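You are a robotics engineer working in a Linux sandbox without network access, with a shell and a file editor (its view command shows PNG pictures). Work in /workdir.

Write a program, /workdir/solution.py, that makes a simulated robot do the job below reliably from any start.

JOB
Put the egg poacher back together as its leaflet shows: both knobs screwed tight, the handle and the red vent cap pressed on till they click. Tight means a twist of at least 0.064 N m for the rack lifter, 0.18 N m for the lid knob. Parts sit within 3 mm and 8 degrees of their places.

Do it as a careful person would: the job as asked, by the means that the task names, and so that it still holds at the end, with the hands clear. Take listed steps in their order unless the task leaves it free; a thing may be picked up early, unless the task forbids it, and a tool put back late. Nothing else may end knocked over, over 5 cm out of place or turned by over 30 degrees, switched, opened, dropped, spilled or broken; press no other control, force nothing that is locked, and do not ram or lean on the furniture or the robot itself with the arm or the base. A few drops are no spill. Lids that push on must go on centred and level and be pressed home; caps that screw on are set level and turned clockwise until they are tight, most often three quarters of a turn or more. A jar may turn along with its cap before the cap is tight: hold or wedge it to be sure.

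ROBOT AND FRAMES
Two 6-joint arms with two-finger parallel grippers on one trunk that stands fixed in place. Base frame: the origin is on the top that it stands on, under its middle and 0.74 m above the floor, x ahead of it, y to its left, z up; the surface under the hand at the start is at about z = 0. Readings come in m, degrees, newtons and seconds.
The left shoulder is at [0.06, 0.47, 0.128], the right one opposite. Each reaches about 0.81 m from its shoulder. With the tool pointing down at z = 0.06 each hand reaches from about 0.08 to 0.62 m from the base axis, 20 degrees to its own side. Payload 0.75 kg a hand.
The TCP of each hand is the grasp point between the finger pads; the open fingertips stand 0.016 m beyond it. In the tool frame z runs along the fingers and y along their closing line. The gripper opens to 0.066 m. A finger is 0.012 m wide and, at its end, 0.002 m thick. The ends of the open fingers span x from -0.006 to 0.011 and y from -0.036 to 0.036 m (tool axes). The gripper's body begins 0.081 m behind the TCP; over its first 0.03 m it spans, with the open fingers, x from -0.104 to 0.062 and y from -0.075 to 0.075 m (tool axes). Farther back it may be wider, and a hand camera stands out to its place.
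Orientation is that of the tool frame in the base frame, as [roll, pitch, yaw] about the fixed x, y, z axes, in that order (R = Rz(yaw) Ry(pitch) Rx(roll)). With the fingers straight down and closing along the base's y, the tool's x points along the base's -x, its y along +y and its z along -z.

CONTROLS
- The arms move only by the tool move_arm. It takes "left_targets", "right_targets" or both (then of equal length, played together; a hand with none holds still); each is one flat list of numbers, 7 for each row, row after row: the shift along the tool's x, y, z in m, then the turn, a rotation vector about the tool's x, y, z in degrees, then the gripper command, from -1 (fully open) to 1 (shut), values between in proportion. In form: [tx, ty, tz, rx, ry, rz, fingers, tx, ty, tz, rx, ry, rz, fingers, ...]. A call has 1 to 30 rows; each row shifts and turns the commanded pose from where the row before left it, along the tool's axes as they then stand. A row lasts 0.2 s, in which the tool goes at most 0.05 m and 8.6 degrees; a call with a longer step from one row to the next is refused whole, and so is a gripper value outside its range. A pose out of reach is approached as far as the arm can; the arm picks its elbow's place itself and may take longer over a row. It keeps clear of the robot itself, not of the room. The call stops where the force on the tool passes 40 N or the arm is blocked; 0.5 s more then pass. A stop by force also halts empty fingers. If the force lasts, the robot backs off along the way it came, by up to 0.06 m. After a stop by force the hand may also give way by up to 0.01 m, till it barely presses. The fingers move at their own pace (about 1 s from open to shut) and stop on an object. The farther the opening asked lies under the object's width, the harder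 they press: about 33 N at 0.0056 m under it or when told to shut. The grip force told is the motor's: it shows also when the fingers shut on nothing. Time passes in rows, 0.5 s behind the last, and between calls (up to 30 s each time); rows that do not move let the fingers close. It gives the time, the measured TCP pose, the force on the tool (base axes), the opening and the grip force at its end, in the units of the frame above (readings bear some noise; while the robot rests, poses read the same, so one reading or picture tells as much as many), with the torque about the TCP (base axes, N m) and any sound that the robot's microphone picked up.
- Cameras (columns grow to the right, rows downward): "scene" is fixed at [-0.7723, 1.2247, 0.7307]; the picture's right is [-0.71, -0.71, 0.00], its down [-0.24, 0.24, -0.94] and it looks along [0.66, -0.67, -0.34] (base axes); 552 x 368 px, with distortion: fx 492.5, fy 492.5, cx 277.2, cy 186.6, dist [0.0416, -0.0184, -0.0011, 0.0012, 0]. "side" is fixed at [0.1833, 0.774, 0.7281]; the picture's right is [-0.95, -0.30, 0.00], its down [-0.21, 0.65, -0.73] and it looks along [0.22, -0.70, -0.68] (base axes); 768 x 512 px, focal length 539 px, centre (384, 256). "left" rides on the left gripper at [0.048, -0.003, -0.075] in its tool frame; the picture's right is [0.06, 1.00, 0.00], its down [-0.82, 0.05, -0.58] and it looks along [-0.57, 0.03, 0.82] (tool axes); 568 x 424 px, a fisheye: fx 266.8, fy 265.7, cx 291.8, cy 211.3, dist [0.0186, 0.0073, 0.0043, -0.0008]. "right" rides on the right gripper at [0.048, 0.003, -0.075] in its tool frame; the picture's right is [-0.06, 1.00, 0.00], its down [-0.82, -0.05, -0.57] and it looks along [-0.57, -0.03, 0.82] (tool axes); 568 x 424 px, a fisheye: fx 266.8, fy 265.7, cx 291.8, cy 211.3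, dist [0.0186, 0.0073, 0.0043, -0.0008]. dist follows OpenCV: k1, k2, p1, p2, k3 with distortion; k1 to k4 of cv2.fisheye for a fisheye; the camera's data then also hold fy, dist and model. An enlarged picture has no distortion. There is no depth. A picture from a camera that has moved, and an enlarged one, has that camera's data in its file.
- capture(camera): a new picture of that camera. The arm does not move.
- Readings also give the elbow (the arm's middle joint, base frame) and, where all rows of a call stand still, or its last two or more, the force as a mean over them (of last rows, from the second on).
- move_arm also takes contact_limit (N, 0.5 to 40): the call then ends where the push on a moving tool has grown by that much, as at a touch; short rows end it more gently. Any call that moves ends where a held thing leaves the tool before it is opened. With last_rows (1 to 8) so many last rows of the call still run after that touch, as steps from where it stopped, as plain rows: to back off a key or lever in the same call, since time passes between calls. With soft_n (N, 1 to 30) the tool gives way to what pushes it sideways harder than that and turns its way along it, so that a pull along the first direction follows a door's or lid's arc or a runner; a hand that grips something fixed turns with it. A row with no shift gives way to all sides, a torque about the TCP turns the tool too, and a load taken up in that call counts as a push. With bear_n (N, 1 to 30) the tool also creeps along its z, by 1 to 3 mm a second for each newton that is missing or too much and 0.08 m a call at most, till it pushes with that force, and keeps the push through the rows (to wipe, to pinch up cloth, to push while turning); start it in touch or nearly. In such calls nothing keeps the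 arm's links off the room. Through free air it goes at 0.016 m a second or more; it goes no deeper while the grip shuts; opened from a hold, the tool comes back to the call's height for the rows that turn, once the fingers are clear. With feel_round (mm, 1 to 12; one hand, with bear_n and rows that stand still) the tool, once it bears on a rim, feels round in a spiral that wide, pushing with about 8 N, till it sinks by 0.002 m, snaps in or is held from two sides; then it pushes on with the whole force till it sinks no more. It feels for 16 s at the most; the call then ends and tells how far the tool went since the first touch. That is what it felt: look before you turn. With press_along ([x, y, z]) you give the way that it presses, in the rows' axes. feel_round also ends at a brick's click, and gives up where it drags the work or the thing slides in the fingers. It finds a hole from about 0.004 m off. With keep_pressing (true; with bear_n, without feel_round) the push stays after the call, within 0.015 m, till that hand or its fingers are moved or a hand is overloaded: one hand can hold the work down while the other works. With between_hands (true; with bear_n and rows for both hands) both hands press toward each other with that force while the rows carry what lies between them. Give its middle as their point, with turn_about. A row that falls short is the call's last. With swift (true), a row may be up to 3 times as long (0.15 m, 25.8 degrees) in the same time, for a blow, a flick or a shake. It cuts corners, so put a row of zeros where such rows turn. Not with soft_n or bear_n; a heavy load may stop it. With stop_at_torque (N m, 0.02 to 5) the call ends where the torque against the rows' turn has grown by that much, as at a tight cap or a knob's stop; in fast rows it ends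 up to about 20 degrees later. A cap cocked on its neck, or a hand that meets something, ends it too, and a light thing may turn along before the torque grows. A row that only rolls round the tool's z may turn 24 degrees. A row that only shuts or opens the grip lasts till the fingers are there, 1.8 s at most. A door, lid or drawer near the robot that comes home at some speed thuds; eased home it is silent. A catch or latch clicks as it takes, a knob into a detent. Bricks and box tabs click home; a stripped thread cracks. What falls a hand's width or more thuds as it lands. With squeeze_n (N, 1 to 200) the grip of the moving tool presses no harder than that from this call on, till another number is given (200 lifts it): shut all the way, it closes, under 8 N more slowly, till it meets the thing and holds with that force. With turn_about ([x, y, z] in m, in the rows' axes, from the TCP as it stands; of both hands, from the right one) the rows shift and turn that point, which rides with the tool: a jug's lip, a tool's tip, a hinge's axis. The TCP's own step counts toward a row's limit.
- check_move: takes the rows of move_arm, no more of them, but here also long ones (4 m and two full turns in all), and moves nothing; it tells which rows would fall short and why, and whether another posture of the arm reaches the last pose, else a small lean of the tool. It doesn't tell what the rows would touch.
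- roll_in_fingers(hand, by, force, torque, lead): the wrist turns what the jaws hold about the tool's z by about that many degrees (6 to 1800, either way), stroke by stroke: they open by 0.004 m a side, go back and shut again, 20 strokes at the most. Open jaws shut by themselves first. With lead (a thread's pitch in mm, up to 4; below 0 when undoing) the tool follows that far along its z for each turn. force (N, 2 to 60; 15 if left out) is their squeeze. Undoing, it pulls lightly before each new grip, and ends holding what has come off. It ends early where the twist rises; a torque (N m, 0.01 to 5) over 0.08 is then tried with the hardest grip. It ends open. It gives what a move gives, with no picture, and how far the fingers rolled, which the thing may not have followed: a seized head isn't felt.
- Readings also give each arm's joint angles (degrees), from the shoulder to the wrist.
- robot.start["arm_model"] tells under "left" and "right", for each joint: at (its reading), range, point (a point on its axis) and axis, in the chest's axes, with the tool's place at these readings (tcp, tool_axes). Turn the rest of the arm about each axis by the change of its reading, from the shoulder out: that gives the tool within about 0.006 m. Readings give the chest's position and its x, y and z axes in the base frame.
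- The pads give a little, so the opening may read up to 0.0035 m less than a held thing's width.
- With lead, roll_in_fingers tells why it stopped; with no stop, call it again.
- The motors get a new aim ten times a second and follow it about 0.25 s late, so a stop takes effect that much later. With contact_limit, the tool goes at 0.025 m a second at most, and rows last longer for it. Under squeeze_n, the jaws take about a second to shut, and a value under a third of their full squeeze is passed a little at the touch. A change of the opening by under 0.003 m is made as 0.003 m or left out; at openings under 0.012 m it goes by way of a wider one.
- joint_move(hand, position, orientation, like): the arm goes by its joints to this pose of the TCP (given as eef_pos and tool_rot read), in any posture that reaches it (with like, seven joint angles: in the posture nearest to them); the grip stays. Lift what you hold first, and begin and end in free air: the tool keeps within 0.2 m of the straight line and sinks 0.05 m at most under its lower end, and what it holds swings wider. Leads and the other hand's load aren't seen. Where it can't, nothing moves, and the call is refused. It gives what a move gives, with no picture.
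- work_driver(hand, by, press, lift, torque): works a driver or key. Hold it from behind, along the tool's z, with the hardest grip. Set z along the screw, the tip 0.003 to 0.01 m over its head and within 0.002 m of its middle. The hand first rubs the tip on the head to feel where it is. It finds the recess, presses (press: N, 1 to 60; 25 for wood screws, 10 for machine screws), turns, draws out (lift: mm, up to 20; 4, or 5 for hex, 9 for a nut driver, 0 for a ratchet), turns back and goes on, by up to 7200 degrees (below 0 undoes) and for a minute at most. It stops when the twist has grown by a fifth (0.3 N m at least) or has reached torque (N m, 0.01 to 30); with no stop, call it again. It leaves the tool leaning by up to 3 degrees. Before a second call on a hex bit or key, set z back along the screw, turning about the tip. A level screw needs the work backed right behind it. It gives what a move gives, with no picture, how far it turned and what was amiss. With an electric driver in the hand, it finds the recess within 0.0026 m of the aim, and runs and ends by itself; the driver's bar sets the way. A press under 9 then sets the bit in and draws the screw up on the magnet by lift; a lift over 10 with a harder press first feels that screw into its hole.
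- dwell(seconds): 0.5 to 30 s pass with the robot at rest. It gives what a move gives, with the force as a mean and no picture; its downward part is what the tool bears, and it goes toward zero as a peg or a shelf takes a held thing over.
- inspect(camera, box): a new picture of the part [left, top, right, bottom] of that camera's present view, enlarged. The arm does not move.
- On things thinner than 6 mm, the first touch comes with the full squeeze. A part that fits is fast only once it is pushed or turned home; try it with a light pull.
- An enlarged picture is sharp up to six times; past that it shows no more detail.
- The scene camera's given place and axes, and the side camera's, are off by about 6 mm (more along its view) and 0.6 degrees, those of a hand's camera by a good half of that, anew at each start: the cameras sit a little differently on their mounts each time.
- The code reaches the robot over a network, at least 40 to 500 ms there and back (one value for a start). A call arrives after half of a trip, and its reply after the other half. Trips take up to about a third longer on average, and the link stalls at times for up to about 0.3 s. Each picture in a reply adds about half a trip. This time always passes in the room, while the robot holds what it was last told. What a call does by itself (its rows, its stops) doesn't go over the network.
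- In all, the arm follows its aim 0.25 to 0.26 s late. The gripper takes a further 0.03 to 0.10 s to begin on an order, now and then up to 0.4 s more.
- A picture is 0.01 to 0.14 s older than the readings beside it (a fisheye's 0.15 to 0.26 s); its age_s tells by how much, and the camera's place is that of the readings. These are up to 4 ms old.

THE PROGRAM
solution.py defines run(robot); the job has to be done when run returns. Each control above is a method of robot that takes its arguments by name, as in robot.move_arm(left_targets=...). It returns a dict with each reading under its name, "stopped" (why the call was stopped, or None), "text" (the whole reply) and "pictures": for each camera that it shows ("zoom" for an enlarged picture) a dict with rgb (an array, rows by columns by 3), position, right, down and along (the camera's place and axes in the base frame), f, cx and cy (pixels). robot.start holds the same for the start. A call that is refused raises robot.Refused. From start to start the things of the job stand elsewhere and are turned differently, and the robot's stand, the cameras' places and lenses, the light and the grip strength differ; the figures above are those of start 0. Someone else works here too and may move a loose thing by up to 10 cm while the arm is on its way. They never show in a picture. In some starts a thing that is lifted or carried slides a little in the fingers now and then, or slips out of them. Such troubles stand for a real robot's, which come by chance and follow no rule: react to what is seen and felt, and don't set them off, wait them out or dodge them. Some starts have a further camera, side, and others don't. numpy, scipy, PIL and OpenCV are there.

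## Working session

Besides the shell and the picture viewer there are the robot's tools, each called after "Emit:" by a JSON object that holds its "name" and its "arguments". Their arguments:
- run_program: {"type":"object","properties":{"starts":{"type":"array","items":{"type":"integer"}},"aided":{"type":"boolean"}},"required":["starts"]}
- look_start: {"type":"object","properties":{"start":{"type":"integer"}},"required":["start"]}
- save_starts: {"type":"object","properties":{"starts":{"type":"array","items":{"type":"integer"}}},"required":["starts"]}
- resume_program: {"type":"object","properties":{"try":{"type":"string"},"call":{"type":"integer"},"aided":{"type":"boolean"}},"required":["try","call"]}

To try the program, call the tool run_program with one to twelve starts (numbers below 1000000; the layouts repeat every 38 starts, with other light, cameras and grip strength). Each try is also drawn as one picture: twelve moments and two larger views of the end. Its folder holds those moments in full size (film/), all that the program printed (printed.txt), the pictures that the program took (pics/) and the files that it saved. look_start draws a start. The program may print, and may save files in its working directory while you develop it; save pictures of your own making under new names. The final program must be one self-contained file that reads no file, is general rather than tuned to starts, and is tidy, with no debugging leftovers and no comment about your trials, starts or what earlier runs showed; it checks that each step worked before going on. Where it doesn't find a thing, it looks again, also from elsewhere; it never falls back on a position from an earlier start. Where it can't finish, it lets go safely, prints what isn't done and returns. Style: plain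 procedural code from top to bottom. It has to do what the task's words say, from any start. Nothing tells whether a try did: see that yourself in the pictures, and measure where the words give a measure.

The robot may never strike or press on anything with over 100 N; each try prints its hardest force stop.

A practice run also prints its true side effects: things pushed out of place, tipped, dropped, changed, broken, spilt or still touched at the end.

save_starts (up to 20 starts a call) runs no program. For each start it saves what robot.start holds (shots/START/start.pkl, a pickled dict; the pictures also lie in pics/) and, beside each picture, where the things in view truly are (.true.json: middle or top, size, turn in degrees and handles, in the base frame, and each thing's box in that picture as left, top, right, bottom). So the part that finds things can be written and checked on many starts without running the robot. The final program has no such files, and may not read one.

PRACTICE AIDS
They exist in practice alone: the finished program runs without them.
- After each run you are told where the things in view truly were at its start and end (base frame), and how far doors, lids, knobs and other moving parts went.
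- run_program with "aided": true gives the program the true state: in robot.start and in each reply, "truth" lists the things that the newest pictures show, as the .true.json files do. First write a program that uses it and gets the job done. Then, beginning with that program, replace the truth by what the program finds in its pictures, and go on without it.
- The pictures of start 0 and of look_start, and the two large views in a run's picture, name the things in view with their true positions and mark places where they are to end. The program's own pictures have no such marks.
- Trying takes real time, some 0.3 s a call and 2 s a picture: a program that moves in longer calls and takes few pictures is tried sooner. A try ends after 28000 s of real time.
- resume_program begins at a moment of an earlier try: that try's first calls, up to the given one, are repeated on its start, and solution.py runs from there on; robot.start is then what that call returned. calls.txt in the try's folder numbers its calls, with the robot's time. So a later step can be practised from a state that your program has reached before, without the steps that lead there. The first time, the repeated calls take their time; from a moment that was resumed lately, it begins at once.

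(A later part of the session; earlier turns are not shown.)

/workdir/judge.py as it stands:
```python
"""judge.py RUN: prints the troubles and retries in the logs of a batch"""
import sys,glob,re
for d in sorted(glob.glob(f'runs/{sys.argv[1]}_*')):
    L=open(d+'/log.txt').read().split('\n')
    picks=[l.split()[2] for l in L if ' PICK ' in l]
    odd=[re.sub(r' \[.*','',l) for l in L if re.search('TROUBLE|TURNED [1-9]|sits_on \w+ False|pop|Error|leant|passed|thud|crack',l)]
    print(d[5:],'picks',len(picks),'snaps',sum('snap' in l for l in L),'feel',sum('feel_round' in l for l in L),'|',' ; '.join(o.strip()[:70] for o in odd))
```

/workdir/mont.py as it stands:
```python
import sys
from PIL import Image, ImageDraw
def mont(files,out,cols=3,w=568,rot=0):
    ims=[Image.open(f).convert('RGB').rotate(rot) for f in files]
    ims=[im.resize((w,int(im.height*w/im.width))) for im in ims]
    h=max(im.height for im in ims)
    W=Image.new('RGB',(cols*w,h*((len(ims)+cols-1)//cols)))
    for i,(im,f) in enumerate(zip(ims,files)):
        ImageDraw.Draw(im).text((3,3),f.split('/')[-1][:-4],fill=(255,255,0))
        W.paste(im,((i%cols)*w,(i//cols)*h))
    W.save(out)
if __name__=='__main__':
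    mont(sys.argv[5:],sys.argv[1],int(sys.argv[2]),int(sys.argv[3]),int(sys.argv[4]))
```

Emit:
{"name": "run_program", "arguments": {"starts": [76,77,78,79,80,81,82,83,84,85,104,113], "aided": true}}

```text
start 76: the program ran to its end; ended at 1228 s after 954 calls; force stops 0; side effects: none; picture: runs/061_start76/film.png
truly, at the start (base frame, m): poacher pan middle [0.405, -0.031, 0.041], turned -89.0 degrees; poacher rack middle [0.278, -0.282, 0.022], turned -89.0 degrees; poaching cup middle [0.253, 0.402, 0.034], turned -97.0 degrees; poaching cup middle [0.231, 0.238, 0.034], turned -145.0 degrees; poaching cup middle [0.234, 0.079, 0.034], turned -64.0 degrees; poaching cup middle [0.235, -0.024, 0.034], turned -99.0 degrees; poacher lid middle [0.407, 0.219, 0.032], turned -89.0 degrees; finger guard middle [0.087, 0.125, 0.004], turned -68.0 degrees; rack lifter middle [0.178, -0.159, 0.024], turned -138.0 degrees; lid knob middle [0.432, -0.211, 0.027], turned -14.0 degrees; vent cap middle [0.364, 0.37, 0.02], turned 9.0 degrees; poacher handle middle [0.489, -0.248, 0.021], turned -85.0 degrees; poacher board middle [0.35, -0.016, 0.006], turned -89.0 degrees; grease filter leaflet middle [0.644, -0.205, 0.133], turned -90.0 degrees; egg poacher leaflet middle [0.644, 0.235, 0.133], turned -90.0 degrees
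truly, at the end (base frame, m): poacher pan middle [0.377, -0.045, 0.041], turned -87.0 degrees; poacher rack middle [0.376, -0.029, 0.05], turned -89.0 degrees; poaching cup middle [0.34, 0.006, 0.047], turned 46.0 degrees; poaching cup middle [0.411, 0.008, 0.047], turned -44.0 degrees; poaching cup middle [0.342, -0.066, 0.047], turned 139.0 degrees; poaching cup middle [0.414, -0.065, 0.047], turned -136.0 degrees; poacher lid middle [0.377, -0.027, 0.084], turned -86.0 degrees; finger guard middle [0.378, -0.027, 0.09], turned -34.0 degrees; rack lifter middle [0.376, -0.029, 0.061], turned -168.0 degrees; lid knob middle [0.377, -0.027, 0.108], turned 0.0 degrees; vent cap middle [0.423, -0.024, 0.096], turned -33.0 degrees; poacher handle middle [0.386, -0.207, 0.057], turned -87.0 degrees; egg poacher leaflet middle [0.644, 0.235, 0.133], turned -90.0 degrees; grease filter leaflet middle [0.644, -0.205, 0.133], turned -90.0 degrees; poacher board middle [0.35, -0.016, 0.006], turned -89.0 degrees
fitting the cup: the cup is no longer where it was
The egg poacher is put together.

start 77: the program ran to its end; ended at 1540 s after 1210 calls; force stops 1, the hardest at 40 N; side effects: none; picture: runs/061_start77/film.png
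truly, at the start (base frame, m): poacher pan middle [0.405, -0.001, 0.041], turned -90.0 degrees; poacher rack middle [0.319, -0.306, 0.022], turned 155.0 degrees; poaching cup middle [0.244, 0.38, 0.034], turned -38.0 degrees; poaching cup middle [0.207, 0.231, 0.034], turned 0.0 degrees; poaching cup middle [0.235, 0.111, 0.034], turned -65.0 degrees; poaching cup middle [0.235, 0.009, 0.034], turned -100.0 degrees; poacher lid middle [0.41, 0.25, 0.032], turned -90.0 degrees; finger guard middle [0.115, -0.064, 0.004], turned -30.0 degrees; rack lifter middle [0.253, -0.137, 0.024], turned 27.0 degrees; lid knob middle [0.49, -0.13, 0.027], turned -90.0 degrees; vent cap middle [0.374, 0.422, 0.02], turned -92.0 degrees; poacher handle middle [0.48, -0.26, 0.021], turned -90.0 degrees; poacher board middle [0.35, 0.015, 0.006], turned -90.0 degrees; grease filter leaflet middle [0.644, -0.205, 0.133], turned -90.0 degrees; egg poacher leaflet middle [0.644, 0.235, 0.133], turned -90.0 degrees
truly, at the end (base frame, m): poacher pan middle [0.371, -0.035, 0.041], turned -88.0 degrees; poacher rack middle [0.369, -0.019, 0.05], turned -174.0 degrees; poaching cup middle [0.331, 0.014, 0.047], turned 49.0 degrees; poaching cup middle [0.402, 0.022, 0.047], turned -41.0 degrees; poaching cup middle [0.337, -0.059, 0.047], turned 140.0 degrees; poaching cup middle [0.41, -0.051, 0.047], turned -129.0 degrees; poacher lid middle [0.37, -0.017, 0.084], turned -88.0 degrees; finger guard middle [0.37, -0.017, 0.09], turned -47.0 degrees; rack lifter middle [0.369, -0.019, 0.061], turned 33.0 degrees; lid knob middle [0.37, -0.017, 0.108], turned -104.0 degrees; vent cap middle [0.416, -0.016, 0.096], turned -136.0 degrees; poacher handle middle [0.377, -0.198, 0.057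], turned -87.0 degrees; egg poacher leaflet middle [0.644, 0.235, 0.133], turned -90.0 degrees; grease filter leaflet middle [0.644, -0.205, 0.133], turned -90.0 degrees; poacher board middle [0.35, 0.015, 0.006], turned -90.0 degrees
fitting the rack: the fingers did not close on the rack
fitting the guard: the fingers did not close on the guard
The egg poacher is put together.

start 78: the program ran to its end; ended at 1491 s after 1043 calls; force stops 0; side effects: none; picture: runs/061_start78/film.png
truly, at the start (base frame, m): poacher pan middle [0.405, -0.001, 0.041], turned -90.0 degrees; poacher rack middle [0.267, -0.318, 0.022], turned 136.0 degrees; poaching cup middle [0.154, 0.343, 0.027], turned -72.0 degrees; poaching cup middle [0.235, 0.213, 0.034], turned -125.0 degrees; poaching cup middle [0.122, -0.068, 0.022], turned 152.0 degrees; poaching cup middle [0.131, 0.087, 0.022], turned 1.0 degrees; poacher lid middle [0.41, 0.25, 0.032], turned -90.0 degrees; finger guard middle [0.205, -0.08, 0.016], turned -90.0 degrees; rack lifter middle [0.256, -0.131, 0.024], turned -180.0 degrees; lid knob middle [0.49, -0.13, 0.027], turned -90.0 degrees; vent cap middle [0.342, 0.414, 0.02], turned -139.0 degrees; poacher handle middle [0.48, -0.26, 0.021], turned -90.0 degrees; poacher board middle [0.35, 0.015, 0.006], turned -90.0 degrees; egg poacher leaflet middle [0.644, 0.235, 0.133], turned -90.0 degrees; grease filter leaflet middle [0.644, -0.205, 0.133], turned -90.0 degrees
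truly, at the end (base frame, m): poacher pan middle [0.387, -0.035, 0.041], turned -93.0 degrees; poacher rack middle [0.387, -0.017, 0.05], turned 88.0 degrees; poaching cup middle [0.354, 0.02, 0.047], turned 41.0 degrees; poaching cup middle [0.424, 0.018, 0.047], turned -47.0 degrees; poaching cup middle [0.422, -0.055, 0.047], turned -137.0 degrees; poaching cup middle [0.349, -0.052, 0.047], turned 134.0 degrees; poacher lid middle [0.388, -0.018, 0.084], turned -93.0 degrees; finger guard middle [0.387, -0.019, 0.09], turned -100.0 degrees; rack lifter middle [0.387, -0.017, 0.061], turned -180.0 degrees; lid knob middle [0.388, -0.018, 0.108], turned -142.0 degrees; vent cap middle [0.434, -0.02, 0.096], turned 131.0 degrees; poacher handle middle [0.379, -0.198, 0.057], turned -93.0 degrees; grease filter leaflet middle [0.644, -0.205, 0.133], turned -90.0 degrees; egg poacher leaflet middle [0.644, 0.235, 0.133], turned -90.0 degrees
The egg poacher is put together.

start 79: the program ran to its end; ended at 863 s after 701 calls; force stops 0; side effects: none; picture: runs/061_start79/film.png
truly, at the start (base frame, m): poacher pan middle [0.405, -0.001, 0.041], turned -90.0 degrees; poacher rack middle [0.274, -0.328, 0.022], turned -91.0 degrees; poaching cup middle [0.259, 0.372, 0.034], turned -178.0 degrees; poaching cup middle [0.235, 0.213, 0.034], turned -125.0 degrees; poaching cup middle [0.122, 0.016, 0.022], turned -123.0 degrees; poaching cup middle [0.235, 0.009, 0.034], turned -100.0 degrees; poacher lid middle [0.41, 0.25, 0.032], turned -90.0 degrees; finger guard middle [0.106, -0.081, 0.004], turned 176.0 degrees; rack lifter middle [0.439, -0.192, 0.024], turned -114.0 degrees; lid knob middle [0.423, -0.301, 0.027], turned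 85.0 degrees; vent cap middle [0.325, 0.464, 0.008], turned 29.0 degrees; poacher handle middle [0.477, -0.342, 0.021], turned 89.0 degrees; poacher board middle [0.35, 0.015, 0.006], turned -90.0 degrees; egg poacher leaflet middle [0.644, 0.235, 0.133], turned -90.0 degrees; grease filter leaflet middle [0.644, -0.205, 0.133], turned -90.0 degrees
truly, at the end (base frame, m): poacher pan middle [0.37, -0.034, 0.041], turned -78.0 degrees; poacher rack middle [0.369, -0.018, 0.05], turned 12.0 degrees; poaching cup middle [0.259, 0.372, 0.034], turned -178.0 degrees; poaching cup middle [0.235, 0.213, 0.034], turned -125.0 degrees; poaching cup middle [0.122, 0.016, 0.022], turned -123.0 degrees; poaching cup middle [0.234, 0.009, 0.034], turned -101.0 degrees; poacher lid middle [0.41, 0.25, 0.032], turned -90.0 degrees; finger guard middle [0.106, -0.081, 0.004], turned 176.0 degrees; rack lifter middle [0.439, -0.192, 0.024], turned -114.0 degrees; lid knob middle [0.423, -0.301, 0.027], turned 85.0 degrees; vent cap middle [0.325, 0.464, 0.008], turned 29.0 degrees; poacher handle middle [0.248, -0.212, 0.021], turned -120.0 degrees; egg poacher leaflet middle [0.644, 0.235, 0.133], turned -90.0 degrees; grease filter leaflet middle [0.644, -0.205, 0.133], turned -90.0 degrees; poacher board middle [0.35, 0.015, 0.006], turned -90.0 degrees
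fitting the handle: the handle is no longer where it was
fitting the handle: the handle did not click
Stopped: fitting the handle could not be done. Not done: the handle, the cups, the rack lifter, the lid, the vent cap, the finger guard, the lid knob.

start 80: the program ran to its end; ended at 1451 s after 1035 calls; force stops 0; side effects: none; picture: runs/061_start80/film.png
truly, at the start (base frame, m): poacher pan middle [0.405, -0.001, 0.041], turned -90.0 degrees; poacher rack middle [0.309, -0.299, 0.022], turned 37.0 degrees; poaching cup middle [0.251, 0.372, 0.034], turned 61.0 degrees; poaching cup middle [0.235, 0.213, 0.034], turned -125.0 degrees; poaching cup middle [0.117, 0.002, 0.022], turned -83.0 degrees; poaching cup middle [0.235, 0.009, 0.034], turned -100.0 degrees; poacher lid middle [0.41, 0.25, 0.032], turned -90.0 degrees; finger guard middle [0.205, -0.08, 0.016], turned -90.0 degrees; rack lifter middle [0.265, -0.11, 0.024], turned -90.0 degrees; lid knob middle [0.49, -0.13, 0.027], turned -90.0 degrees; vent cap middle [0.269, 0.441, 0.02], turned -176.0 degrees; poacher handle middle [0.48, -0.261, 0.021], turned -90.0 degrees; poacher board middle [0.35, 0.015, 0.006], turned -90.0 degrees; grease filter leaflet middle [0.644, -0.205, 0.133], turned -90.0 degrees; egg poacher leaflet middle [0.644, 0.235, 0.133], turned -90.0 degrees
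truly, at the end (base frame, m): poacher pan middle [0.371, -0.04, 0.041], turned -89.0 degrees; poacher rack middle [0.371, -0.022, 0.05], turned 92.0 degrees; poaching cup middle [0.333, 0.012, 0.047], turned 48.0 degrees; poaching cup middle [0.405, 0.016, 0.047], turned -44.0 degrees; poaching cup middle [0.408, -0.057, 0.047], turned -132.0 degrees; poaching cup middle [0.336, -0.061, 0.047], turned 136.0 degrees; poacher lid middle [0.37, -0.022, 0.084], turned -91.0 degrees; finger guard middle [0.37, -0.022, 0.09], turned -98.0 degrees; rack lifter middle [0.371, -0.022, 0.061], turned -107.0 degrees; lid knob middle [0.37, -0.022, 0.108], turned -78.0 degrees; vent cap middle [0.416, -0.022, 0.096], turned 34.0 degrees; poacher handle middle [0.373, -0.203, 0.057], turned -89.0 degrees; egg poacher leaflet middle [0.644, 0.235, 0.133], turned -90.0 degrees; grease filter leaflet middle [0.644, -0.205, 0.133], turned -90.0 degrees; poacher board middle [0.35, 0.015, 0.006], turned -90.0 degrees
The egg poacher is put together.

start 81: the program ran to its end; ended at 1522 s after 1061 calls; force stops 0; side effects: none; picture: runs/061_start81/film.png
truly, at the start (base frame, m): poacher pan middle [0.405, -0.001, 0.041], turned -90.0 degrees; poacher rack middle [0.275, -0.25, 0.022], turned -90.0 degrees; poaching cup middle [0.214, 0.356, 0.034], turned 102.0 degrees; poaching cup middle [0.235, 0.213, 0.034], turned -125.0 degrees; poaching cup middle [0.235, 0.111, 0.034], turned -65.0 degrees; poaching cup middle [0.235, 0.009, 0.034], turned -100.0 degrees; poacher lid middle [0.41, 0.25, 0.032], turned -90.0 degrees; finger guard middle [0.118, 0.011, 0.004], turned 19.0 degrees; rack lifter middle [0.265, -0.11, 0.024], turned -90.0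 degrees; lid knob middle [0.416, -0.296, 0.027], turned 112.0 degrees; vent cap middle [0.429, 0.373, 0.02], turned 33.0 degrees; poacher handle middle [0.495, -0.263, 0.021], turned 104.0 degrees; poacher board middle [0.35, 0.015, 0.006], turned -90.0 degrees; egg poacher leaflet middle [0.641, 0.272, 0.133], turned -90.0 degrees; grease filter leaflet middle [0.644, -0.205, 0.133], turned -90.0 degrees
truly, at the end (base frame, m): poacher pan middle [0.37, -0.046, 0.041], turned -90.0 degrees; poacher rack middle [0.37, -0.028, 0.05], turned -90.0 degrees; poaching cup middle [0.333, 0.007, 0.047], turned 46.0 degrees; poaching cup middle [0.406, 0.007, 0.047], turned -45.0 degrees; poaching cup middle [0.335, -0.065, 0.047], turned 134.0 degrees; poaching cup middle [0.407, -0.065, 0.047], turned -135.0 degrees; poacher lid middle [0.369, -0.028, 0.084], turned -90.0 degrees; finger guard middle [0.37, -0.028, 0.09], turned -9.0 degrees; rack lifter middle [0.37, -0.028, 0.061], turned -85.0 degrees; lid knob middle [0.369, -0.028, 0.108], turned 124.0 degrees; vent cap middle [0.415, -0.027, 0.096], turned -13.0 degrees; poacher handle middle [0.368, -0.209, 0.057], turned -91.0 degrees; egg poacher leaflet middle [0.641, 0.272, 0.133], turned -90.0 degrees; grease filter leaflet middle [0.644, -0.205, 0.133], turned -90.0 degrees; poacher board middle [0.35, 0.015, 0.006], turned -90.0 degrees
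The egg poacher is put together.

start 82: the program ran to its end; ended at 1584 s after 1197 calls; force stops 0; side effects: none; picture: runs/061_start82/film.png
truly, at the start (base frame, m): poacher pan middle [0.408, 0.001, 0.041], turned -90.0 degrees; poacher rack middle [0.279, -0.3, 0.022], turned -90.0 degrees; poaching cup middle [0.21, 0.36, 0.034], turned -133.0 degrees; poaching cup middle [0.365, 0.474, 0.028], turned 13.0 degrees; poaching cup middle [0.109, 0.11, 0.022], turned -90.0 degrees; poaching cup middle [0.13, 0.025, 0.022], turned -86.0 degrees; poacher lid middle [0.413, 0.252, 0.032], turned -90.0 degrees; finger guard middle [0.104, -0.069, 0.004], turned 88.0 degrees; rack lifter middle [0.332, -0.164, 0.024], turned 10.0 degrees; lid knob middle [0.429, -0.296, 0.027], turned 85.0 degrees; vent cap middle [0.204, 0.231, 0.02], turned 101.0 degrees; poacher handle middle [0.438, -0.147, 0.021], turned 174.0 degrees; poacher board middle [0.353, 0.017, 0.006], turned -90.0 degrees; egg poacher leaflet middle [0.644, 0.235, 0.133], turned -90.0 degrees; grease filter leaflet middle [0.644, -0.205, 0.133], turned -90.0 degrees
truly, at the end (base frame, m): poacher pan middle [0.377, -0.043, 0.041], turned -90.0 degrees; poacher rack middle [0.377, -0.025, 0.05], turned 0.0 degrees; poaching cup middle [0.412, 0.011, 0.047], turned -43.0 degrees; poaching cup middle [0.341, 0.011, 0.047], turned 44.0 degrees; poaching cup middle [0.34, -0.062, 0.047], turned 134.0 degrees; poaching cup middle [0.414, -0.062, 0.047], turned -135.0 degrees; poacher lid middle [0.378, -0.027, 0.084], turned -91.0 degrees; finger guard middle [0.378, -0.028, 0.09], turned 80.0 degrees; rack lifter middle [0.377, -0.025, 0.061], turned 56.0 degrees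; lid knob middle [0.378, -0.027, 0.108], turned 120.0 degrees; vent cap middle [0.424, -0.027, 0.096], turned 133.0 degrees; poacher handle middle [0.375, -0.206, 0.057], turned -90.0 degrees; egg poacher leaflet middle [0.644, 0.235, 0.133], turned -90.0 degrees; grease filter leaflet middle [0.644, -0.205, 0.133], turned -90.0 degrees; poacher board middle [0.353, 0.017, 0.006], turned -90.0 degrees
fitting the rack: the rack is no longer where it was
fitting the lid: the lid slipped out of the fingers
The egg poacher is put together.

start 83: the program ran to its end; ended at 1299 s after 1022 calls; force stops 0; side effects: none; picture: runs/061_start83/film.png
truly, at the start (base frame, m): poacher pan middle [0.405, -0.001, 0.041], turned -90.0 degrees; poacher rack middle [0.275, -0.25, 0.022], turned -90.0 degrees; poaching cup middle [0.15, 0.346, 0.022], turned 11.0 degrees; poaching cup middle [0.235, 0.213, 0.034], turned -125.0 degrees; poaching cup middle [0.235, 0.111, 0.034], turned -65.0 degrees; poaching cup middle [0.122, -0.028, 0.022], turned -25.0 degrees; poacher lid middle [0.41, 0.25, 0.032], turned -90.0 degrees; finger guard middle [0.109, 0.148, 0.004], turned 57.0 degrees; rack lifter middle [0.416, -0.158, 0.024], turned -136.0 degrees; lid knob middle [0.49, -0.13, 0.027], turned -90.0 degrees; vent cap middle [0.271, 0.384, 0.02], turned -3.0 degrees; poacher handle middle [0.472, -0.25, 0.021], turned -44.0 degrees; poacher board middle [0.35, 0.015, 0.006], turned -90.0 degrees; egg poacher leaflet middle [0.644, 0.235, 0.133], turned -90.0 degrees; grease filter leaflet middle [0.644, -0.205, 0.133], turned -90.0 degrees
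truly, at the end (base frame, m): poacher pan middle [0.357, -0.022, 0.041], turned -87.0 degrees; poacher rack middle [0.357, -0.004, 0.05], turned -87.0 degrees; poaching cup middle [0.319, 0.03, 0.047], turned 46.0 degrees; poaching cup middle [0.39, 0.033, 0.047], turned -43.0 degrees; poaching cup middle [0.324, -0.041, 0.047], turned 139.0 degrees; poaching cup middle [0.396, -0.039, 0.047], turned -133.0 degrees; poacher lid middle [0.358, -0.005, 0.084], turned -86.0 degrees; finger guard middle [0.359, -0.005, 0.09], turned 99.0 degrees; rack lifter middle [0.357, -0.004, 0.061], turned -104.0 degrees; lid knob middle [0.358, -0.005, 0.108], turned -102.0 degrees; vent cap middle [0.404, -0.002, 0.096], turned 45.0 degrees; poacher handle middle [0.365, -0.185, 0.057], turned -87.0 degrees; egg poacher leaflet middle [0.644, 0.235, 0.133], turned -90.0 degrees; grease filter leaflet middle [0.644, -0.205, 0.133], turned -90.0 degrees; poacher board middle [0.35, 0.015, 0.006], turned -90.0 degrees
The egg poacher is put together.

start 84: the program ran to its end; ended at 1718 s after 1139 calls; force stops 0; side effects: none; picture: runs/061_start84/film.png
truly, at the start (base frame, m): poacher pan middle [0.405, -0.001, 0.041], turned -90.0 degrees; poacher rack middle [0.273, -0.283, 0.022], turned -115.0 degrees; poaching cup middle [0.143, 0.342, 0.022], turned -123.0 degrees; poaching cup middle [0.235, 0.213, 0.034], turned -125.0 degrees; poaching cup middle [0.235, 0.111, 0.034], turned -65.0 degrees; poaching cup middle [0.119, 0.088, 0.022], turned 37.0 degrees; poacher lid middle [0.41, 0.25, 0.032], turned -90.0 degrees; finger guard middle [0.093, -0.025, 0.004], turned -98.0 degrees; rack lifter middle [0.444, -0.325, 0.024], turned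 1.0 degrees; lid knob middle [0.49, -0.13, 0.027], turned -90.0 degrees; vent cap middle [0.27, 0.386, 0.02], turned -165.0 degrees; poacher handle middle [0.48, -0.26, 0.021], turned -90.0 degrees; poacher board middle [0.35, 0.015, 0.006], turned -90.0 degrees; grease filter leaflet middle [0.644, -0.205, 0.133], turned -90.0 degrees; egg poacher leaflet middle [0.641, 0.249, 0.133], turned -90.0 degrees
truly, at the end (base frame, m): poacher pan middle [0.373, -0.04, 0.041], turned -90.0 degrees; poacher rack middle [0.371, -0.026, 0.05], turned -92.0 degrees; poaching cup middle [0.336, 0.012, 0.047], turned 45.0 degrees; poaching cup middle [0.407, 0.009, 0.047], turned -45.0 degrees; poaching cup middle [0.335, -0.06, 0.047], turned 130.0 degrees; poaching cup middle [0.405, -0.063, 0.047], turned -141.0 degrees; poacher lid middle [0.371, -0.023, 0.084], turned -91.0 degrees; finger guard middle [0.371, -0.023, 0.09], turned 38.0 degrees; rack lifter middle [0.371, -0.026, 0.061], turned 44.0 degrees; lid knob middle [0.371, -0.023, 0.108], turned -112.0 degrees; vent cap middle [0.417, -0.024, 0.096], turned 79.0 degrees; poacher handle middle [0.37, -0.203, 0.057], turned -93.0 degrees; egg poacher leaflet middle [0.641, 0.249, 0.133], turned -90.0 degrees; grease filter leaflet middle [0.644, -0.205, 0.133], turned -90.0 degrees; poacher board middle [0.35, 0.015, 0.006], turned -90.0 degrees
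The egg poacher is put together.

start 85: the program ran to its end; ended at 1821 s after 1276 calls; force stops 0; side effects: none; picture: runs/061_start85/film.png
truly, at the start (base frame, m): poacher pan middle [0.405, -0.051, 0.041], turned -90.0 degrees; poacher rack middle [0.275, -0.3, 0.022], turned -90.0 degrees; poaching cup middle [0.207, 0.311, 0.034], turned -25.0 degrees; poaching cup middle [0.235, 0.163, 0.034], turned -125.0 degrees; poaching cup middle [0.129, -0.006, 0.022], turned -78.0 degrees; poaching cup middle [0.235, -0.041, 0.034], turned -100.0 degrees; poacher lid middle [0.41, 0.2, 0.032], turned -90.0 degrees; finger guard middle [0.205, -0.13, 0.016], turned -90.0 degrees; rack lifter middle [0.11, -0.179, 0.012], turned 179.0 degrees; lid knob middle [0.424, -0.27, 0.027], turned 125.0 degrees; vent cap middle [0.287, 0.356, 0.02], turned -125.0 degrees; poacher handle middle [0.48, -0.31, 0.021], turned -90.0 degrees; poacher board middle [0.35, -0.035, 0.006], turned -90.0 degrees; egg poacher leaflet middle [0.644, 0.185, 0.133], turned -90.0 degrees; grease filter leaflet middle [0.644, -0.255, 0.133], turned -90.0 degrees
truly, at the end (base frame, m): poacher pan middle [0.4, -0.058, 0.041], turned -90.0 degrees; poacher rack middle [0.401, -0.039, 0.05], turned -89.0 degrees; poaching cup middle [0.364, -0.004, 0.047], turned 45.0 degrees; poaching cup middle [0.437, -0.004, 0.047], turned -44.0 degrees; poaching cup middle [0.364, -0.077, 0.047], turned 134.0 degrees; poaching cup middle [0.437, -0.076, 0.047], turned -135.0 degrees; poacher lid middle [0.401, -0.04, 0.084], turned -89.0 degrees; finger guard middle [0.4, -0.04, 0.09], turned -111.0 degrees; rack lifter middle [0.401, -0.039, 0.061], turned 0.0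 degrees; lid knob middle [0.401, -0.04, 0.108], turned 123.0 degrees; vent cap middle [0.447, -0.039, 0.096], turned -93.0 degrees; poacher handle middle [0.399, -0.22, 0.057], turned -90.0 degrees; grease filter leaflet middle [0.644, -0.255, 0.133], turned -90.0 degrees; egg poacher leaflet middle [0.644, 0.185, 0.133], turned -90.0 degrees; poacher board middle [0.35, -0.035, 0.006], turned -90.0 degrees
fitting the cup: the fingers did not close on the cup
fitting the lifter: the fingers did not get round the lifter
The egg poacher is put together.

start 104: the program ran to its end; ended at 1186 s after 980 calls; force stops 0; side effects: none; picture: runs/061_start104/film.png
truly, at the start (base frame, m): poacher pan middle [0.405, -0.001, 0.041], turned -90.0 degrees; poacher rack middle [0.275, -0.25, 0.022], turned -90.0 degrees; poaching cup middle [0.181, 0.356, 0.034], turned -70.0 degrees; poaching cup middle [0.235, 0.213, 0.034], turned -125.0 degrees; poaching cup middle [0.235, 0.111, 0.034], turned -65.0 degrees; poaching cup middle [0.121, 0.075, 0.022], turned 99.0 degrees; poacher lid middle [0.41, 0.25, 0.032], turned -90.0 degrees; finger guard middle [0.131, -0.037, 0.004], turned -164.0 degrees; rack lifter middle [0.403, -0.351, 0.024], turned -17.0 degrees; lid knob middle [0.412, -0.207, 0.027], turned -55.0 degrees; vent cap middle [0.385, 0.385, 0.02], turned -12.0 degrees; poacher handle middle [0.482, -0.208, 0.021], turned 104.0 degrees; poacher board middle [0.35, 0.015, 0.006], turned -90.0 degrees; egg poacher leaflet middle [0.644, 0.235, 0.133], turned -90.0 degrees; grease filter leaflet middle [0.644, -0.205, 0.133], turned -90.0 degrees
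truly, at the end (base frame, m): poacher pan middle [0.369, -0.032, 0.041], turned -92.0 degrees; poacher rack middle [0.368, -0.014, 0.05], turned -91.0 degrees; poaching cup middle [0.333, 0.022, 0.047], turned 43.0 degrees; poaching cup middle [0.403, 0.021, 0.047], turned -45.0 degrees; poaching cup middle [0.33, -0.049, 0.047], turned 132.0 degrees; poaching cup middle [0.402, -0.05, 0.047], turned -137.0 degrees; poacher lid middle [0.369, -0.015, 0.084], turned -93.0 degrees; finger guard middle [0.369, -0.016, 0.09], turned 179.0 degrees; rack lifter middle [0.368, -0.014, 0.061], turned 24.0 degrees; lid knob middle [0.369, -0.015, 0.108], turned -33.0 degrees; vent cap middle [0.415, -0.017, 0.096], turned -60.0 degrees; poacher handle middle [0.364, -0.195, 0.057], turned -92.0 degrees; egg poacher leaflet middle [0.644, 0.235, 0.133], turned -90.0 degrees; grease filter leaflet middle [0.644, -0.205, 0.133], turned -90.0 degrees
The egg poacher is put together.

start 113: the program ran to its end; ended at 1327 s after 1066 calls; force stops 0; side effects: none; picture: runs/061_start113/film.png
truly, at the start (base frame, m): poacher pan middle [0.405, -0.001, 0.041], turned -90.0 degrees; poacher rack middle [0.275, -0.25, 0.022], turned -90.0 degrees; poaching cup middle [0.234, 0.354, 0.034], turned 92.0 degrees; poaching cup middle [0.235, 0.213, 0.034], turned -125.0 degrees; poaching cup middle [0.235, 0.111, 0.034], turned -65.0 degrees; poaching cup middle [0.235, 0.009, 0.034], turned -100.0 degrees; poacher lid middle [0.41, 0.25, 0.032], turned -90.0 degrees; finger guard middle [0.132, -0.055, 0.004], turned 98.0 degrees; rack lifter middle [0.433, -0.178, 0.024], turned 37.0 degrees; lid knob middle [0.503, -0.219, 0.027], turned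 -102.0 degrees; vent cap middle [0.337, 0.437, 0.02], turned 113.0 degrees; poacher handle middle [0.45, -0.32, 0.021], turned -138.0 degrees; poacher board middle [0.35, 0.015, 0.006], turned -90.0 degrees; egg poacher leaflet middle [0.644, 0.235, 0.133], turned -90.0 degrees; grease filter leaflet middle [0.644, -0.205, 0.133], turned -90.0 degrees
truly, at the end (base frame, m): poacher pan middle [0.382, -0.037, 0.041], turned -93.0 degrees; poacher rack middle [0.383, -0.02, 0.05], turned -93.0 degrees; poaching cup middle [0.348, 0.018, 0.047], turned 42.0 degrees; poaching cup middle [0.421, 0.015, 0.047], turned -48.0 degrees; poaching cup middle [0.344, -0.055, 0.047], turned 130.0 degrees; poaching cup middle [0.418, -0.058, 0.047], turned -140.0 degrees; poacher lid middle [0.384, -0.02, 0.084], turned -93.0 degrees; finger guard middle [0.383, -0.02, 0.09], turned 112.0 degrees; rack lifter middle [0.383, -0.02, 0.061], turned 54.0 degrees; lid knob middle [0.384, -0.02, 0.108], turned -79.0 degrees; vent cap middle [0.43, -0.022, 0.096], turned 30.0 degrees; poacher handle middle [0.374, -0.2, 0.057], turned -93.0 degrees; egg poacher leaflet middle [0.644, 0.235, 0.133], turned -90.0 degrees; grease filter leaflet middle [0.644, -0.205, 0.133], turned -90.0 degrees; poacher board middle [0.35, 0.015, 0.006], turned -90.0 degrees
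The egg poacher is put together.
```

```bash
cd /workdir; python3 judge.py 061 2>/dev/null; win(){ awk -v a=$2 -v b=$3 '{t=substr($1,2)+0} /^\[/{on=(t>=a && t<=b)} on' runs/$1/log.txt | cut -c1-210; }; win 061_start79 215 870 | grep -v "exam pan" | head -130
```

```text
061_start104 picks 11 snaps 2 feel 0 | 
061_start113 picks 12 snaps 2 feel 0 | 
061_start76 picks 12 snaps 2 feel 0 | [452] TROUBLE the cup is no longer where it was
061_start77 picks 14 snaps 2 feel 3 | [135] TROUBLE the fingers did not close on the rack ; call 902 {} | stopped in row 1 (right hand): the force on the tool pas ; [1152] TROUBLE the fingers did not close on the guard
061_start78 picks 11 snaps 2 feel 1 | 
061_start79 picks 13 snaps 0 feel 1 | [242] TROUBLE the handle is no longer where it was ; [373] TROUBLE the handle did not click
061_start80 picks 11 snaps 2 feel 0 | 
061_start81 picks 11 snaps 2 feel 0 | 
061_start82 picks 14 snaps 2 feel 0 | [129] TROUBLE the rack is no longer where it was ; [1107] TROUBLE the lid slipped out of the fingers
061_start83 picks 11 snaps 2 feel 1 | 
061_start84 picks 12 snaps 2 feel 1 | [1081] TURNED 1 ; [1110]    sits_on cup False
061_start85 picks 16 snaps 2 feel 1 | [453] TROUBLE the fingers did not close on the cup ; [870] TROUBLE the fingers did not get round the lifter
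[231] #18 exam handle True 0.79 key 0.93 [-1.3  1.5  1.3] -> [ 473.3 -342.2   13.5] tilt[-0.1  0. ] yaw88.4 true[ 4  0 -1] t0
[231] PICK handle right cost 1.1 w0.024 [ 471.6 -402.7   33.6] tilt[-0.1  0. ] yaw-91.6v => [ 372.9 -145.9   69.5] tilt[-0.  -0.2] yaw86.9v
[242] #19 refit handle 0.29 [0. 0. 0.] -> [ 473.3 -342.2   13.5] tilt[-0.1  0. ] yaw88.4
[242] TROUBLE the handle is no longer where it was [ 471.6 -402.1   77.3] tilt[-0.1 -0.2] yaw-91.8v F[0.9, -0.1, 5.1] T[-0.1, 0.31, -0.02] w0.054 
[272] #24 exam handle True 0.57 key 0.1 [ 7.1 31.6 -0.5] -> [ 480.4 -310.7   13.1] tilt[-0.  0.] yaw87.2 true[ 4 22 -1] t0
[272] PICK handle right cost 1.2 w0.024 [ 477.4 -371.1   33.1] tilt[-0.  0.] yaw-92.8v => [ 373.  -146.1   69.4] tilt[-0.  -0.2] yaw86.8v
[284] #25 refit handle 0.50 [-0.2 -0.2 -0.2] -> [ 480.2 -310.8   12.9] tilt[0. 0.] yaw87.3
[292]   sink True [0.5 1.  2.5] 33:4 20:4 10:4 5:5 2:4 -2:3
[298] #26 held handle 0.52 [ 0.4  0.1 -0.6] [ 0.   0.6 -0.1] w 0.0232 true[ 4 21 -2] t0
[308] #27 held handle 0.54 [0. 0. 0.] [-0. -0.  0.] w 0.0232 true[  1 -21  -2] t1
[310] #28 refit pan 0.81 [-0.1 -0.1 -0.4] -> [379.6 -28.4  13. ] tilt[ 0.1 -0.2] yaw-93.2
[315]   sink True [-0.9  0.9 -0.8] 6:0 3:3 1:3
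[316] #29 held handle 0.57 [0. 0. 0.] [-0. -0.  0.] w 0.0232 true[  1 -21  -2] t1
[321]   sink False [-0.6 -0.4 -7. ] 10:4 7:12 7:16
   call 232 {'bear_n': 10, 'feel_round': 3} | the right tool went since the first touch: [-0.0001, 0.0028, -0.0003]
[360]   sink True [-0.2  0.5 -0.7] 30:5 20:3 10:3 6:5 2:0 1:5
[373] TROUBLE the handle did not click [ 377.  -137.9   99.3] tilt[ 0.6 -0.8] yaw86.7v F[0.4, 0.3, -7.4] T[0.22, -0.26, 0.05] w0.0122 
[405] #35 SEEK pan [(1.78, [365.0, -18.0, 12.0]), (0.92, [371.0, 190.0, 13.0]), (0.73, [420.0, -202.0, 12.0])]
[426] #39 exam handle True 0.78 key 0.95 [ -1.3 -19.7 -35.5] -> [ 371.  -224.6   12.9] tilt[ 0. -0.] yaw-92.2 true[ 2  0 -1] t0
[426] MAKE WAY handle 1
[426] PICK handle right cost 0.2 w0.024 [ 373.3 -164.2   32.9] tilt[ 0. -0.] yaw87.8v => [ 275.2 -157.6   32. ] tilt[0. 0.] yaw60.0v
[434] #40 refit handle 0.84 [-0.2 -0.  -0.8] -> [ 370.8 -224.6   12.1] tilt[-0.2 -0. ] yaw-92.2
[442]   sink True [-0.9 -0.2 -0.8] 34:5 22:5 11:4 5:4 3:4 1:5
[446] #41 held handle 0.79 [ 0.3  0.1 -1.6] [0.5 0.6 0.4] w 0.0236 true[ 3  0 -2] t0
[452] #42 held handle 0.88 [0. 0. 0.] [ 0.  0. -0.] w 0.0236 true[ 2 -1 -1] t1
[456]   sink True [-0.2 -0.2 -0.9] 13:5 6:4 3:4 1:12
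[472] #44 exam handle True 0.86 key 0.95 [ 0.6  0.4 -0.5] -> [ 245.1 -210.1   12.5] tilt[ 0.1 -0. ] yaw-119.9 true[ 2 -2  0] t0
[472] MAKE WAY handle 1
[472] PICK handle right cost 0.0 w0.024 [ 275.3 -157.7   32.6] tilt[ 0.1 -0. ] yaw60.1v => [ 275.2 -157.6   32. ] tilt[0. 0.] yaw60.0v
[477] #45 refit handle 0.85 [ 0.1 -0.5 -0.4] -> [ 245.2 -210.6   12.1] tilt[-0. -0.] yaw-119.9
[486]   sink True [-0.2  0.6 -0. ] 42:5 29:6 17:5 9:5 4:5 2:5 0:5
[490] #46 held handle 0.89 [ 0.6  0.1 -1.1] [0.2 0.7 0.5] w 0.0236 true[ 2 -1 -2] t0
[494] #47 held handle 0.89 [0. 0. 0.] [ 0.  0. -0.] w 0.0236 true[ 3 -1 -1] t1
[500]   sink True [-1.   0.2 -1.1] 12:4 6:4 3:5 2:6 1:11
[515] #49 exam handle True 0.87 key 0.95 [ 0.3  0.5 -0.7] -> [ 246.  -210.1   12.6] tilt[ 0.1 -0. ] yaw-119.9 true[ 2 -1  0] t0
[515] MAKE WAY handle 1
[515] PICK handle right cost 0.0 w0.024 [ 276.2 -157.7   32.7] tilt[ 0.1 -0. ] yaw60.1v => [ 275.2 -157.6   32. ] tilt[0. 0.] yaw60.0v
[520] #50 refit handle 0.85 [-0.1 -0.4 -0.2] -> [ 245.9 -210.5   12.4] tilt[-0.   0.1] yaw-119.9
[529]   sink True [-0.5  1.7  0.4] 40:5 28:4 16:5 8:5 4:5 -0:2
[535] #51 held handle 0.91 [ 0.4  0.1 -0.8] [0.  0.5 0.3] w 0.0236 true[ 3 -1 -2] t0
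[539] #52 held handle 0.92 [0. 0. 0.] [ 0. -0.  0.] w 0.0236 true[ 3 -1 -1] t1
[544]   sink True [-0.2 -0.5 -0.8] 13:4 7:5 3:5 2:7 1:14
[559] #54 exam handle True 0.86 key 0.96 [ 0.4  0.1 -0.8] -> [ 244.9 -210.4   12.6] tilt[ 0. -0.] yaw-120.0 true[ 2 -2  0] t0
[559] MAKE WAY handle 1
[559] PICK handle right cost 0.0 w0.024 [ 275.1 -158.    32.7] tilt[ 0. -0.] yaw60.0v => [ 275.2 -157.6   32. ] tilt[0. 0.] yaw60.0v
[564] #55 refit handle 0.85 [-0.2 -0.4 -0. ] -> [ 244.6 -210.8   12.6] tilt[-0.1  0.1] yaw-120.1
[573]   sink True [-0.1 -0.1 -0. ] 40:5 28:6 15:5 7:5 4:5 1:5 0:5
[578] #56 held handle 0.92 [ 0.4  0.2 -0.6] [ 0.5  0.5 -0.1] w 0.0236 true[ 3 -1 -2] t0
[582] #57 held handle 0.90 [0. 0. 0.] [ 0.  0. -0.] w 0.0236 true[ 3 -1 -2] t1
[587]   sink True [-0.9  0.1 -0.9] 12:4 6:4 2:4 2:6 1:18
[602] #59 exam handle True 0.87 key 0.96 [ 0.3  0.3 -1.5] -> [ 244.4 -211.8   12.4] tilt[ 0.1 -0. ] yaw-120.2 true[ 3 -1  0] t0
[602] MAKE WAY handle 1
[602] PICK handle right cost 0.0 w0.024 [ 274.9 -159.5   32.5] tilt[ 0.1 -0. ] yaw59.8v => [ 275.2 -157.6   32. ] tilt[0. 0.] yaw60.0v
[607] #60 refit handle 0.90 [-0.1 -0.5 -0.2] -> [ 244.3 -212.3   12.2] tilt[-0.   0.1] yaw-120.2
[616]   sink True [ 0.7 -0.2  1. ] 40:5 29:5 16:4 8:5 3:5 1:6 -1:4
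[621] #61 held handle 0.92 [ 0.4  0.2 -1.2] [ 0.5  0.5 -0.2] w 0.0236 true[ 3 -1 -1] t0
[625] #62 held handle 0.91 [0. 0. 0.] [-0.  0. -0.] w 0.0236 true[ 3  0 -2] t1
[631]   sink True [-1.3  0.  -1. ] 12:4 5:5 3:5 1:7 1:14
[646] #64 exam handle True 0.87 key 0.96 [ 0.7 -0.5 -0.9] -> [ 246.  -211.6   12.4] tilt[ 0.1 -0. ] yaw-119.5 true[ 2 -1  0] t0
[646] MAKE WAY handle 1
[646] PICK handle right cost 0.0 w0.024 [ 275.8 -158.9   32.5] tilt[ 0.1 -0. ] yaw60.5v => [ 275.2 -157.6   32. ] tilt[0. 0.] yaw60.0v
[652] #65 refit handle 0.84 [-0.  -0.4 -0.2] -> [ 246.  -212.    12.2] tilt[-0.1  0.1] yaw-119.5
[660]   sink True [-1.1  0.9 -0.8] 40:4 27:6 15:4 8:4 3:5 1:5
[666] #66 held handle 0.92 [ 0.3  0.1 -1. ] [-0.3  0.6  0.4] w 0.0236 true[ 3 -1 -1] t0
[670] #67 held handle 0.91 [0. 0. 0.] [-0.  0.  0.] w 0.0236 true[ 3 -1 -2] t1
[674]   sink True [-0. -0. -1.] 12:4 6:4 3:4 1:6
[690] #69 exam handle True 0.87 key 0.95 [ 0.4  0.3 -0.4] -> [ 245.1 -210.1   12.6] tilt[ 0.1 -0. ] yaw-120.0 true[ 2 -2  0] t0
[690] MAKE WAY handle 1
[690] PICK handle right cost 0.0 w0.024 [ 275.3 -157.7   32.7] tilt[ 0.1 -0. ] yaw60.0v => [ 275.2 -157.6   32. ] tilt[0. 0.] yaw60.0v
[696] #70 refit handle 0.98 [ 0.1 -0.6 -0.2] -> [ 245.2 -210.7   12.4] tilt[-0.   0.1] yaw-120.0
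[705]   sink True [-0.1  0.6 -0.2] 41:5 29:4 17:4 7:5 5:5 3:5 0:5
[709] #71 held handle 0.91 [ 0.1  0.1 -1.7] [0.2 0.4 0.3] w 0.0236 true[ 3 -1 -1] t0
[714] #72 held handle 0.92 [0. 0. 0.] [-0.  0. -0.] w 0.0236 true[ 3 -1 -2] t1
[719]   sink True [-0.6  0.2 -0.9] 12:4 6:5 3:4 2:7 1:12
[734] #74 exam handle True 0.87 key 0.95 [ 0.5  0.3 -0.6] -> [ 245.4 -210.7   12.6] tilt[ 0.1 -0. ] yaw-119.9 true[ 3 -1  0] t0
[734] MAKE WAY handle 1
[734] PICK handle right cost 0.0 w0.024 [ 275.5 -158.3   32.6] tilt[ 0.1 -0. ] yaw60.1v => [ 275.2 -157.6   32. ] tilt[0. 0.] yaw60.0v
[740] #75 refit handle 0.85 [ 0.1 -0.3 -0.4] -> [ 245.5 -211.    12.2] tilt[-0.  0.] yaw-119.9
[749]   sink True [-0.1  0.2  0.6] 41:5 28:5 16:4 8:5 4:5 2:5 -1:5
[754] #76 held handle 0.91 [ 0.5  0.2 -1.2] [0.3 0.7 0.3] w 0.0236 true[ 2  0 -2] t0
[758] #77 held handle 0.90 [0. 0. 0.] [ 0.  0. -0.] w 0.0236 true[ 2 -1 -2] t1
[762]   sink True [-0.3  0.4 -0.9] 13:4 7:4 3:4 1:6
[779] #79 exam handle True 0.86 key 0.94 [ 0.4  0.7 -0.1] -> [ 245.3 -210.    12.6] tilt[ 0.1 -0. ] yaw-120.0 true[ 3 -2  0] t0
[779] MAKE WAY handle 1
[779] PICK handle right cost 0.0 w0.024 [ 275.6 -157.6   32.7] tilt[ 0.1 -0. ] yaw60.0v => [ 275.2 -157.6   32. ] tilt[0. 0.] yaw60.0v
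[784] #80 refit handle 0.84 [-0.1 -0.7 -0.2] -> [ 245.2 -210.7   12.5] tilt[-0.  0.] yaw-120.0
[793]   sink True [-0.5 -0.3  0.5] 41:4 30:6 18:4 9:4 4:5 2:4 -0:5
[798] #81 held handle 0.89 [ 0.   0.1 -1.3] [0.1 0.4 0. ] w 0.0236 true[ 3 -1 -1] t0
[802] #82 held handle 0.89 [0. 0. 0.] [-0.  0. -0.] w 0.0236 true[ 3 -1 -2] t1
[808]   sink True [ 0.2  0.1 -1. ] 12:4 6:5 3:4 1:6 1:9
[824] #84 exam handle True 0.87 key 0.96 [ 0.5  0.5 -0.8] -> [ 244.2 -210.7   12.6] tilt[ 0.1 -0. ] yaw-120.0 true[ 2 -1  0] t0
[824] MAKE WAY handle 1
[824] PICK handle right cost 0.0 w0.024 [ 274.4 -158.3   32.7] tilt[ 0.1 -0. ] yaw60.0v => [ 275.2 -157.6   32. ] tilt[0. 0.] yaw60.0v
[830] #85 refit handle 0.93 [-0.1 -0.3 -0.5] -> [ 244.1 -211.1   12.2] tilt[-0.   0.1] yaw-120.0
[839]   sink True [-0.5  0.3  0.6] 40:5 29:4 16:6 8:4 3:4 1:5 -1:6
[844] #86 held handle 0.88 [ 0.4  0.1 -1.3] [-0.   0.6  0.3] w 0.0236 true[ 3 -1 -1] t0
[848] #87 held handle 0.92 [0. 0. 0.] [0. 0. 0.] w 0.0236 true[ 3 -1 -1] t1
[853]   sink True [-0.7  0.2 -1.1] 13:5 6:5 3:5 2:6 1:10
```

```bash
cd /workdir; grep -E "exam pan|SEEK" runs/061_start79/log.txt | cut -c1-200; cd runs/061_start79; ls | grep -E '^0(2[0-4]|3[0-9]).*jpg' | tr '\n' ' '; python3 ../../mont.py ../../tmp/a.png 4 450 0 019*.jpg 023*.jpg 024*.jpg 029*.jpg 031*.jpg 032*.jpg 036*.jpg 037*.jpg 2>&1 | tail -1
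```

```text
[106] #2 exam pan True 0.87 key 0.75 [0.1 0.9 0.9] -> [403.8  15.2  13.6] tilt[ 0.  -0.1] yaw-90.4 true[  1 -16  -2] t0
[183] #13 exam pan True 0.92 key 0.78 [-0.3 -0.2  0.5] -> [403.9  15.1  13.4] tilt[ 0.  -0.1] yaw-90.3 true[  1 -16  -1] t0
[218] #16 exam pan True 0.94 key 0.71 [ 2.7 -4.8  0.5] -> [379.5 -28.1  13.4] tilt[-0.  -0.2] yaw-93.1 true[  1 -16  -1] t0
[260] #22 exam pan True 0.94 key 0.7 [ 0.2 -0.3 -0.1] -> [379.7 -28.3  13.4] tilt[-0.  -0.2] yaw-93.2 true[  0 -16  -1] t0
[387] #32 exam pan False 0.57 key None [0. 0. 0.] -> [379.6 -28.4  13. ] tilt[ 0.1 -0.2] yaw-93.2 true[-9 -6 -1] t0
[405] #35 SEEK pan [(1.78, [365.0, -18.0, 12.0]), (0.92, [371.0, 190.0, 13.0]), (0.73, [420.0, -202.0, 12.0])]
[416] #37 exam pan True 0.93 key 0.43 [-0.1  0.4  1. ] -> [365.2 -18.   13.4] tilt[-0.  -0.1] yaw0.0 true[  5 -16  -1] t0
020_trouble.jpg 021_exam_pan.jpg 022_exam_pan.jpg 023_exam_handle.jpg 024_exam_handle.jpg 030_trouble.jpg 031_exam_pan.jpg 032_exam_pan.jpg 033_seek_pan.jpg 034_seek_pan.jpg 035_seek_pan.jpg 036_exam_pan.jpg 037_exam_pan.jpg 038_exam_handle.jpg 039_exam_handle.jpg 
```

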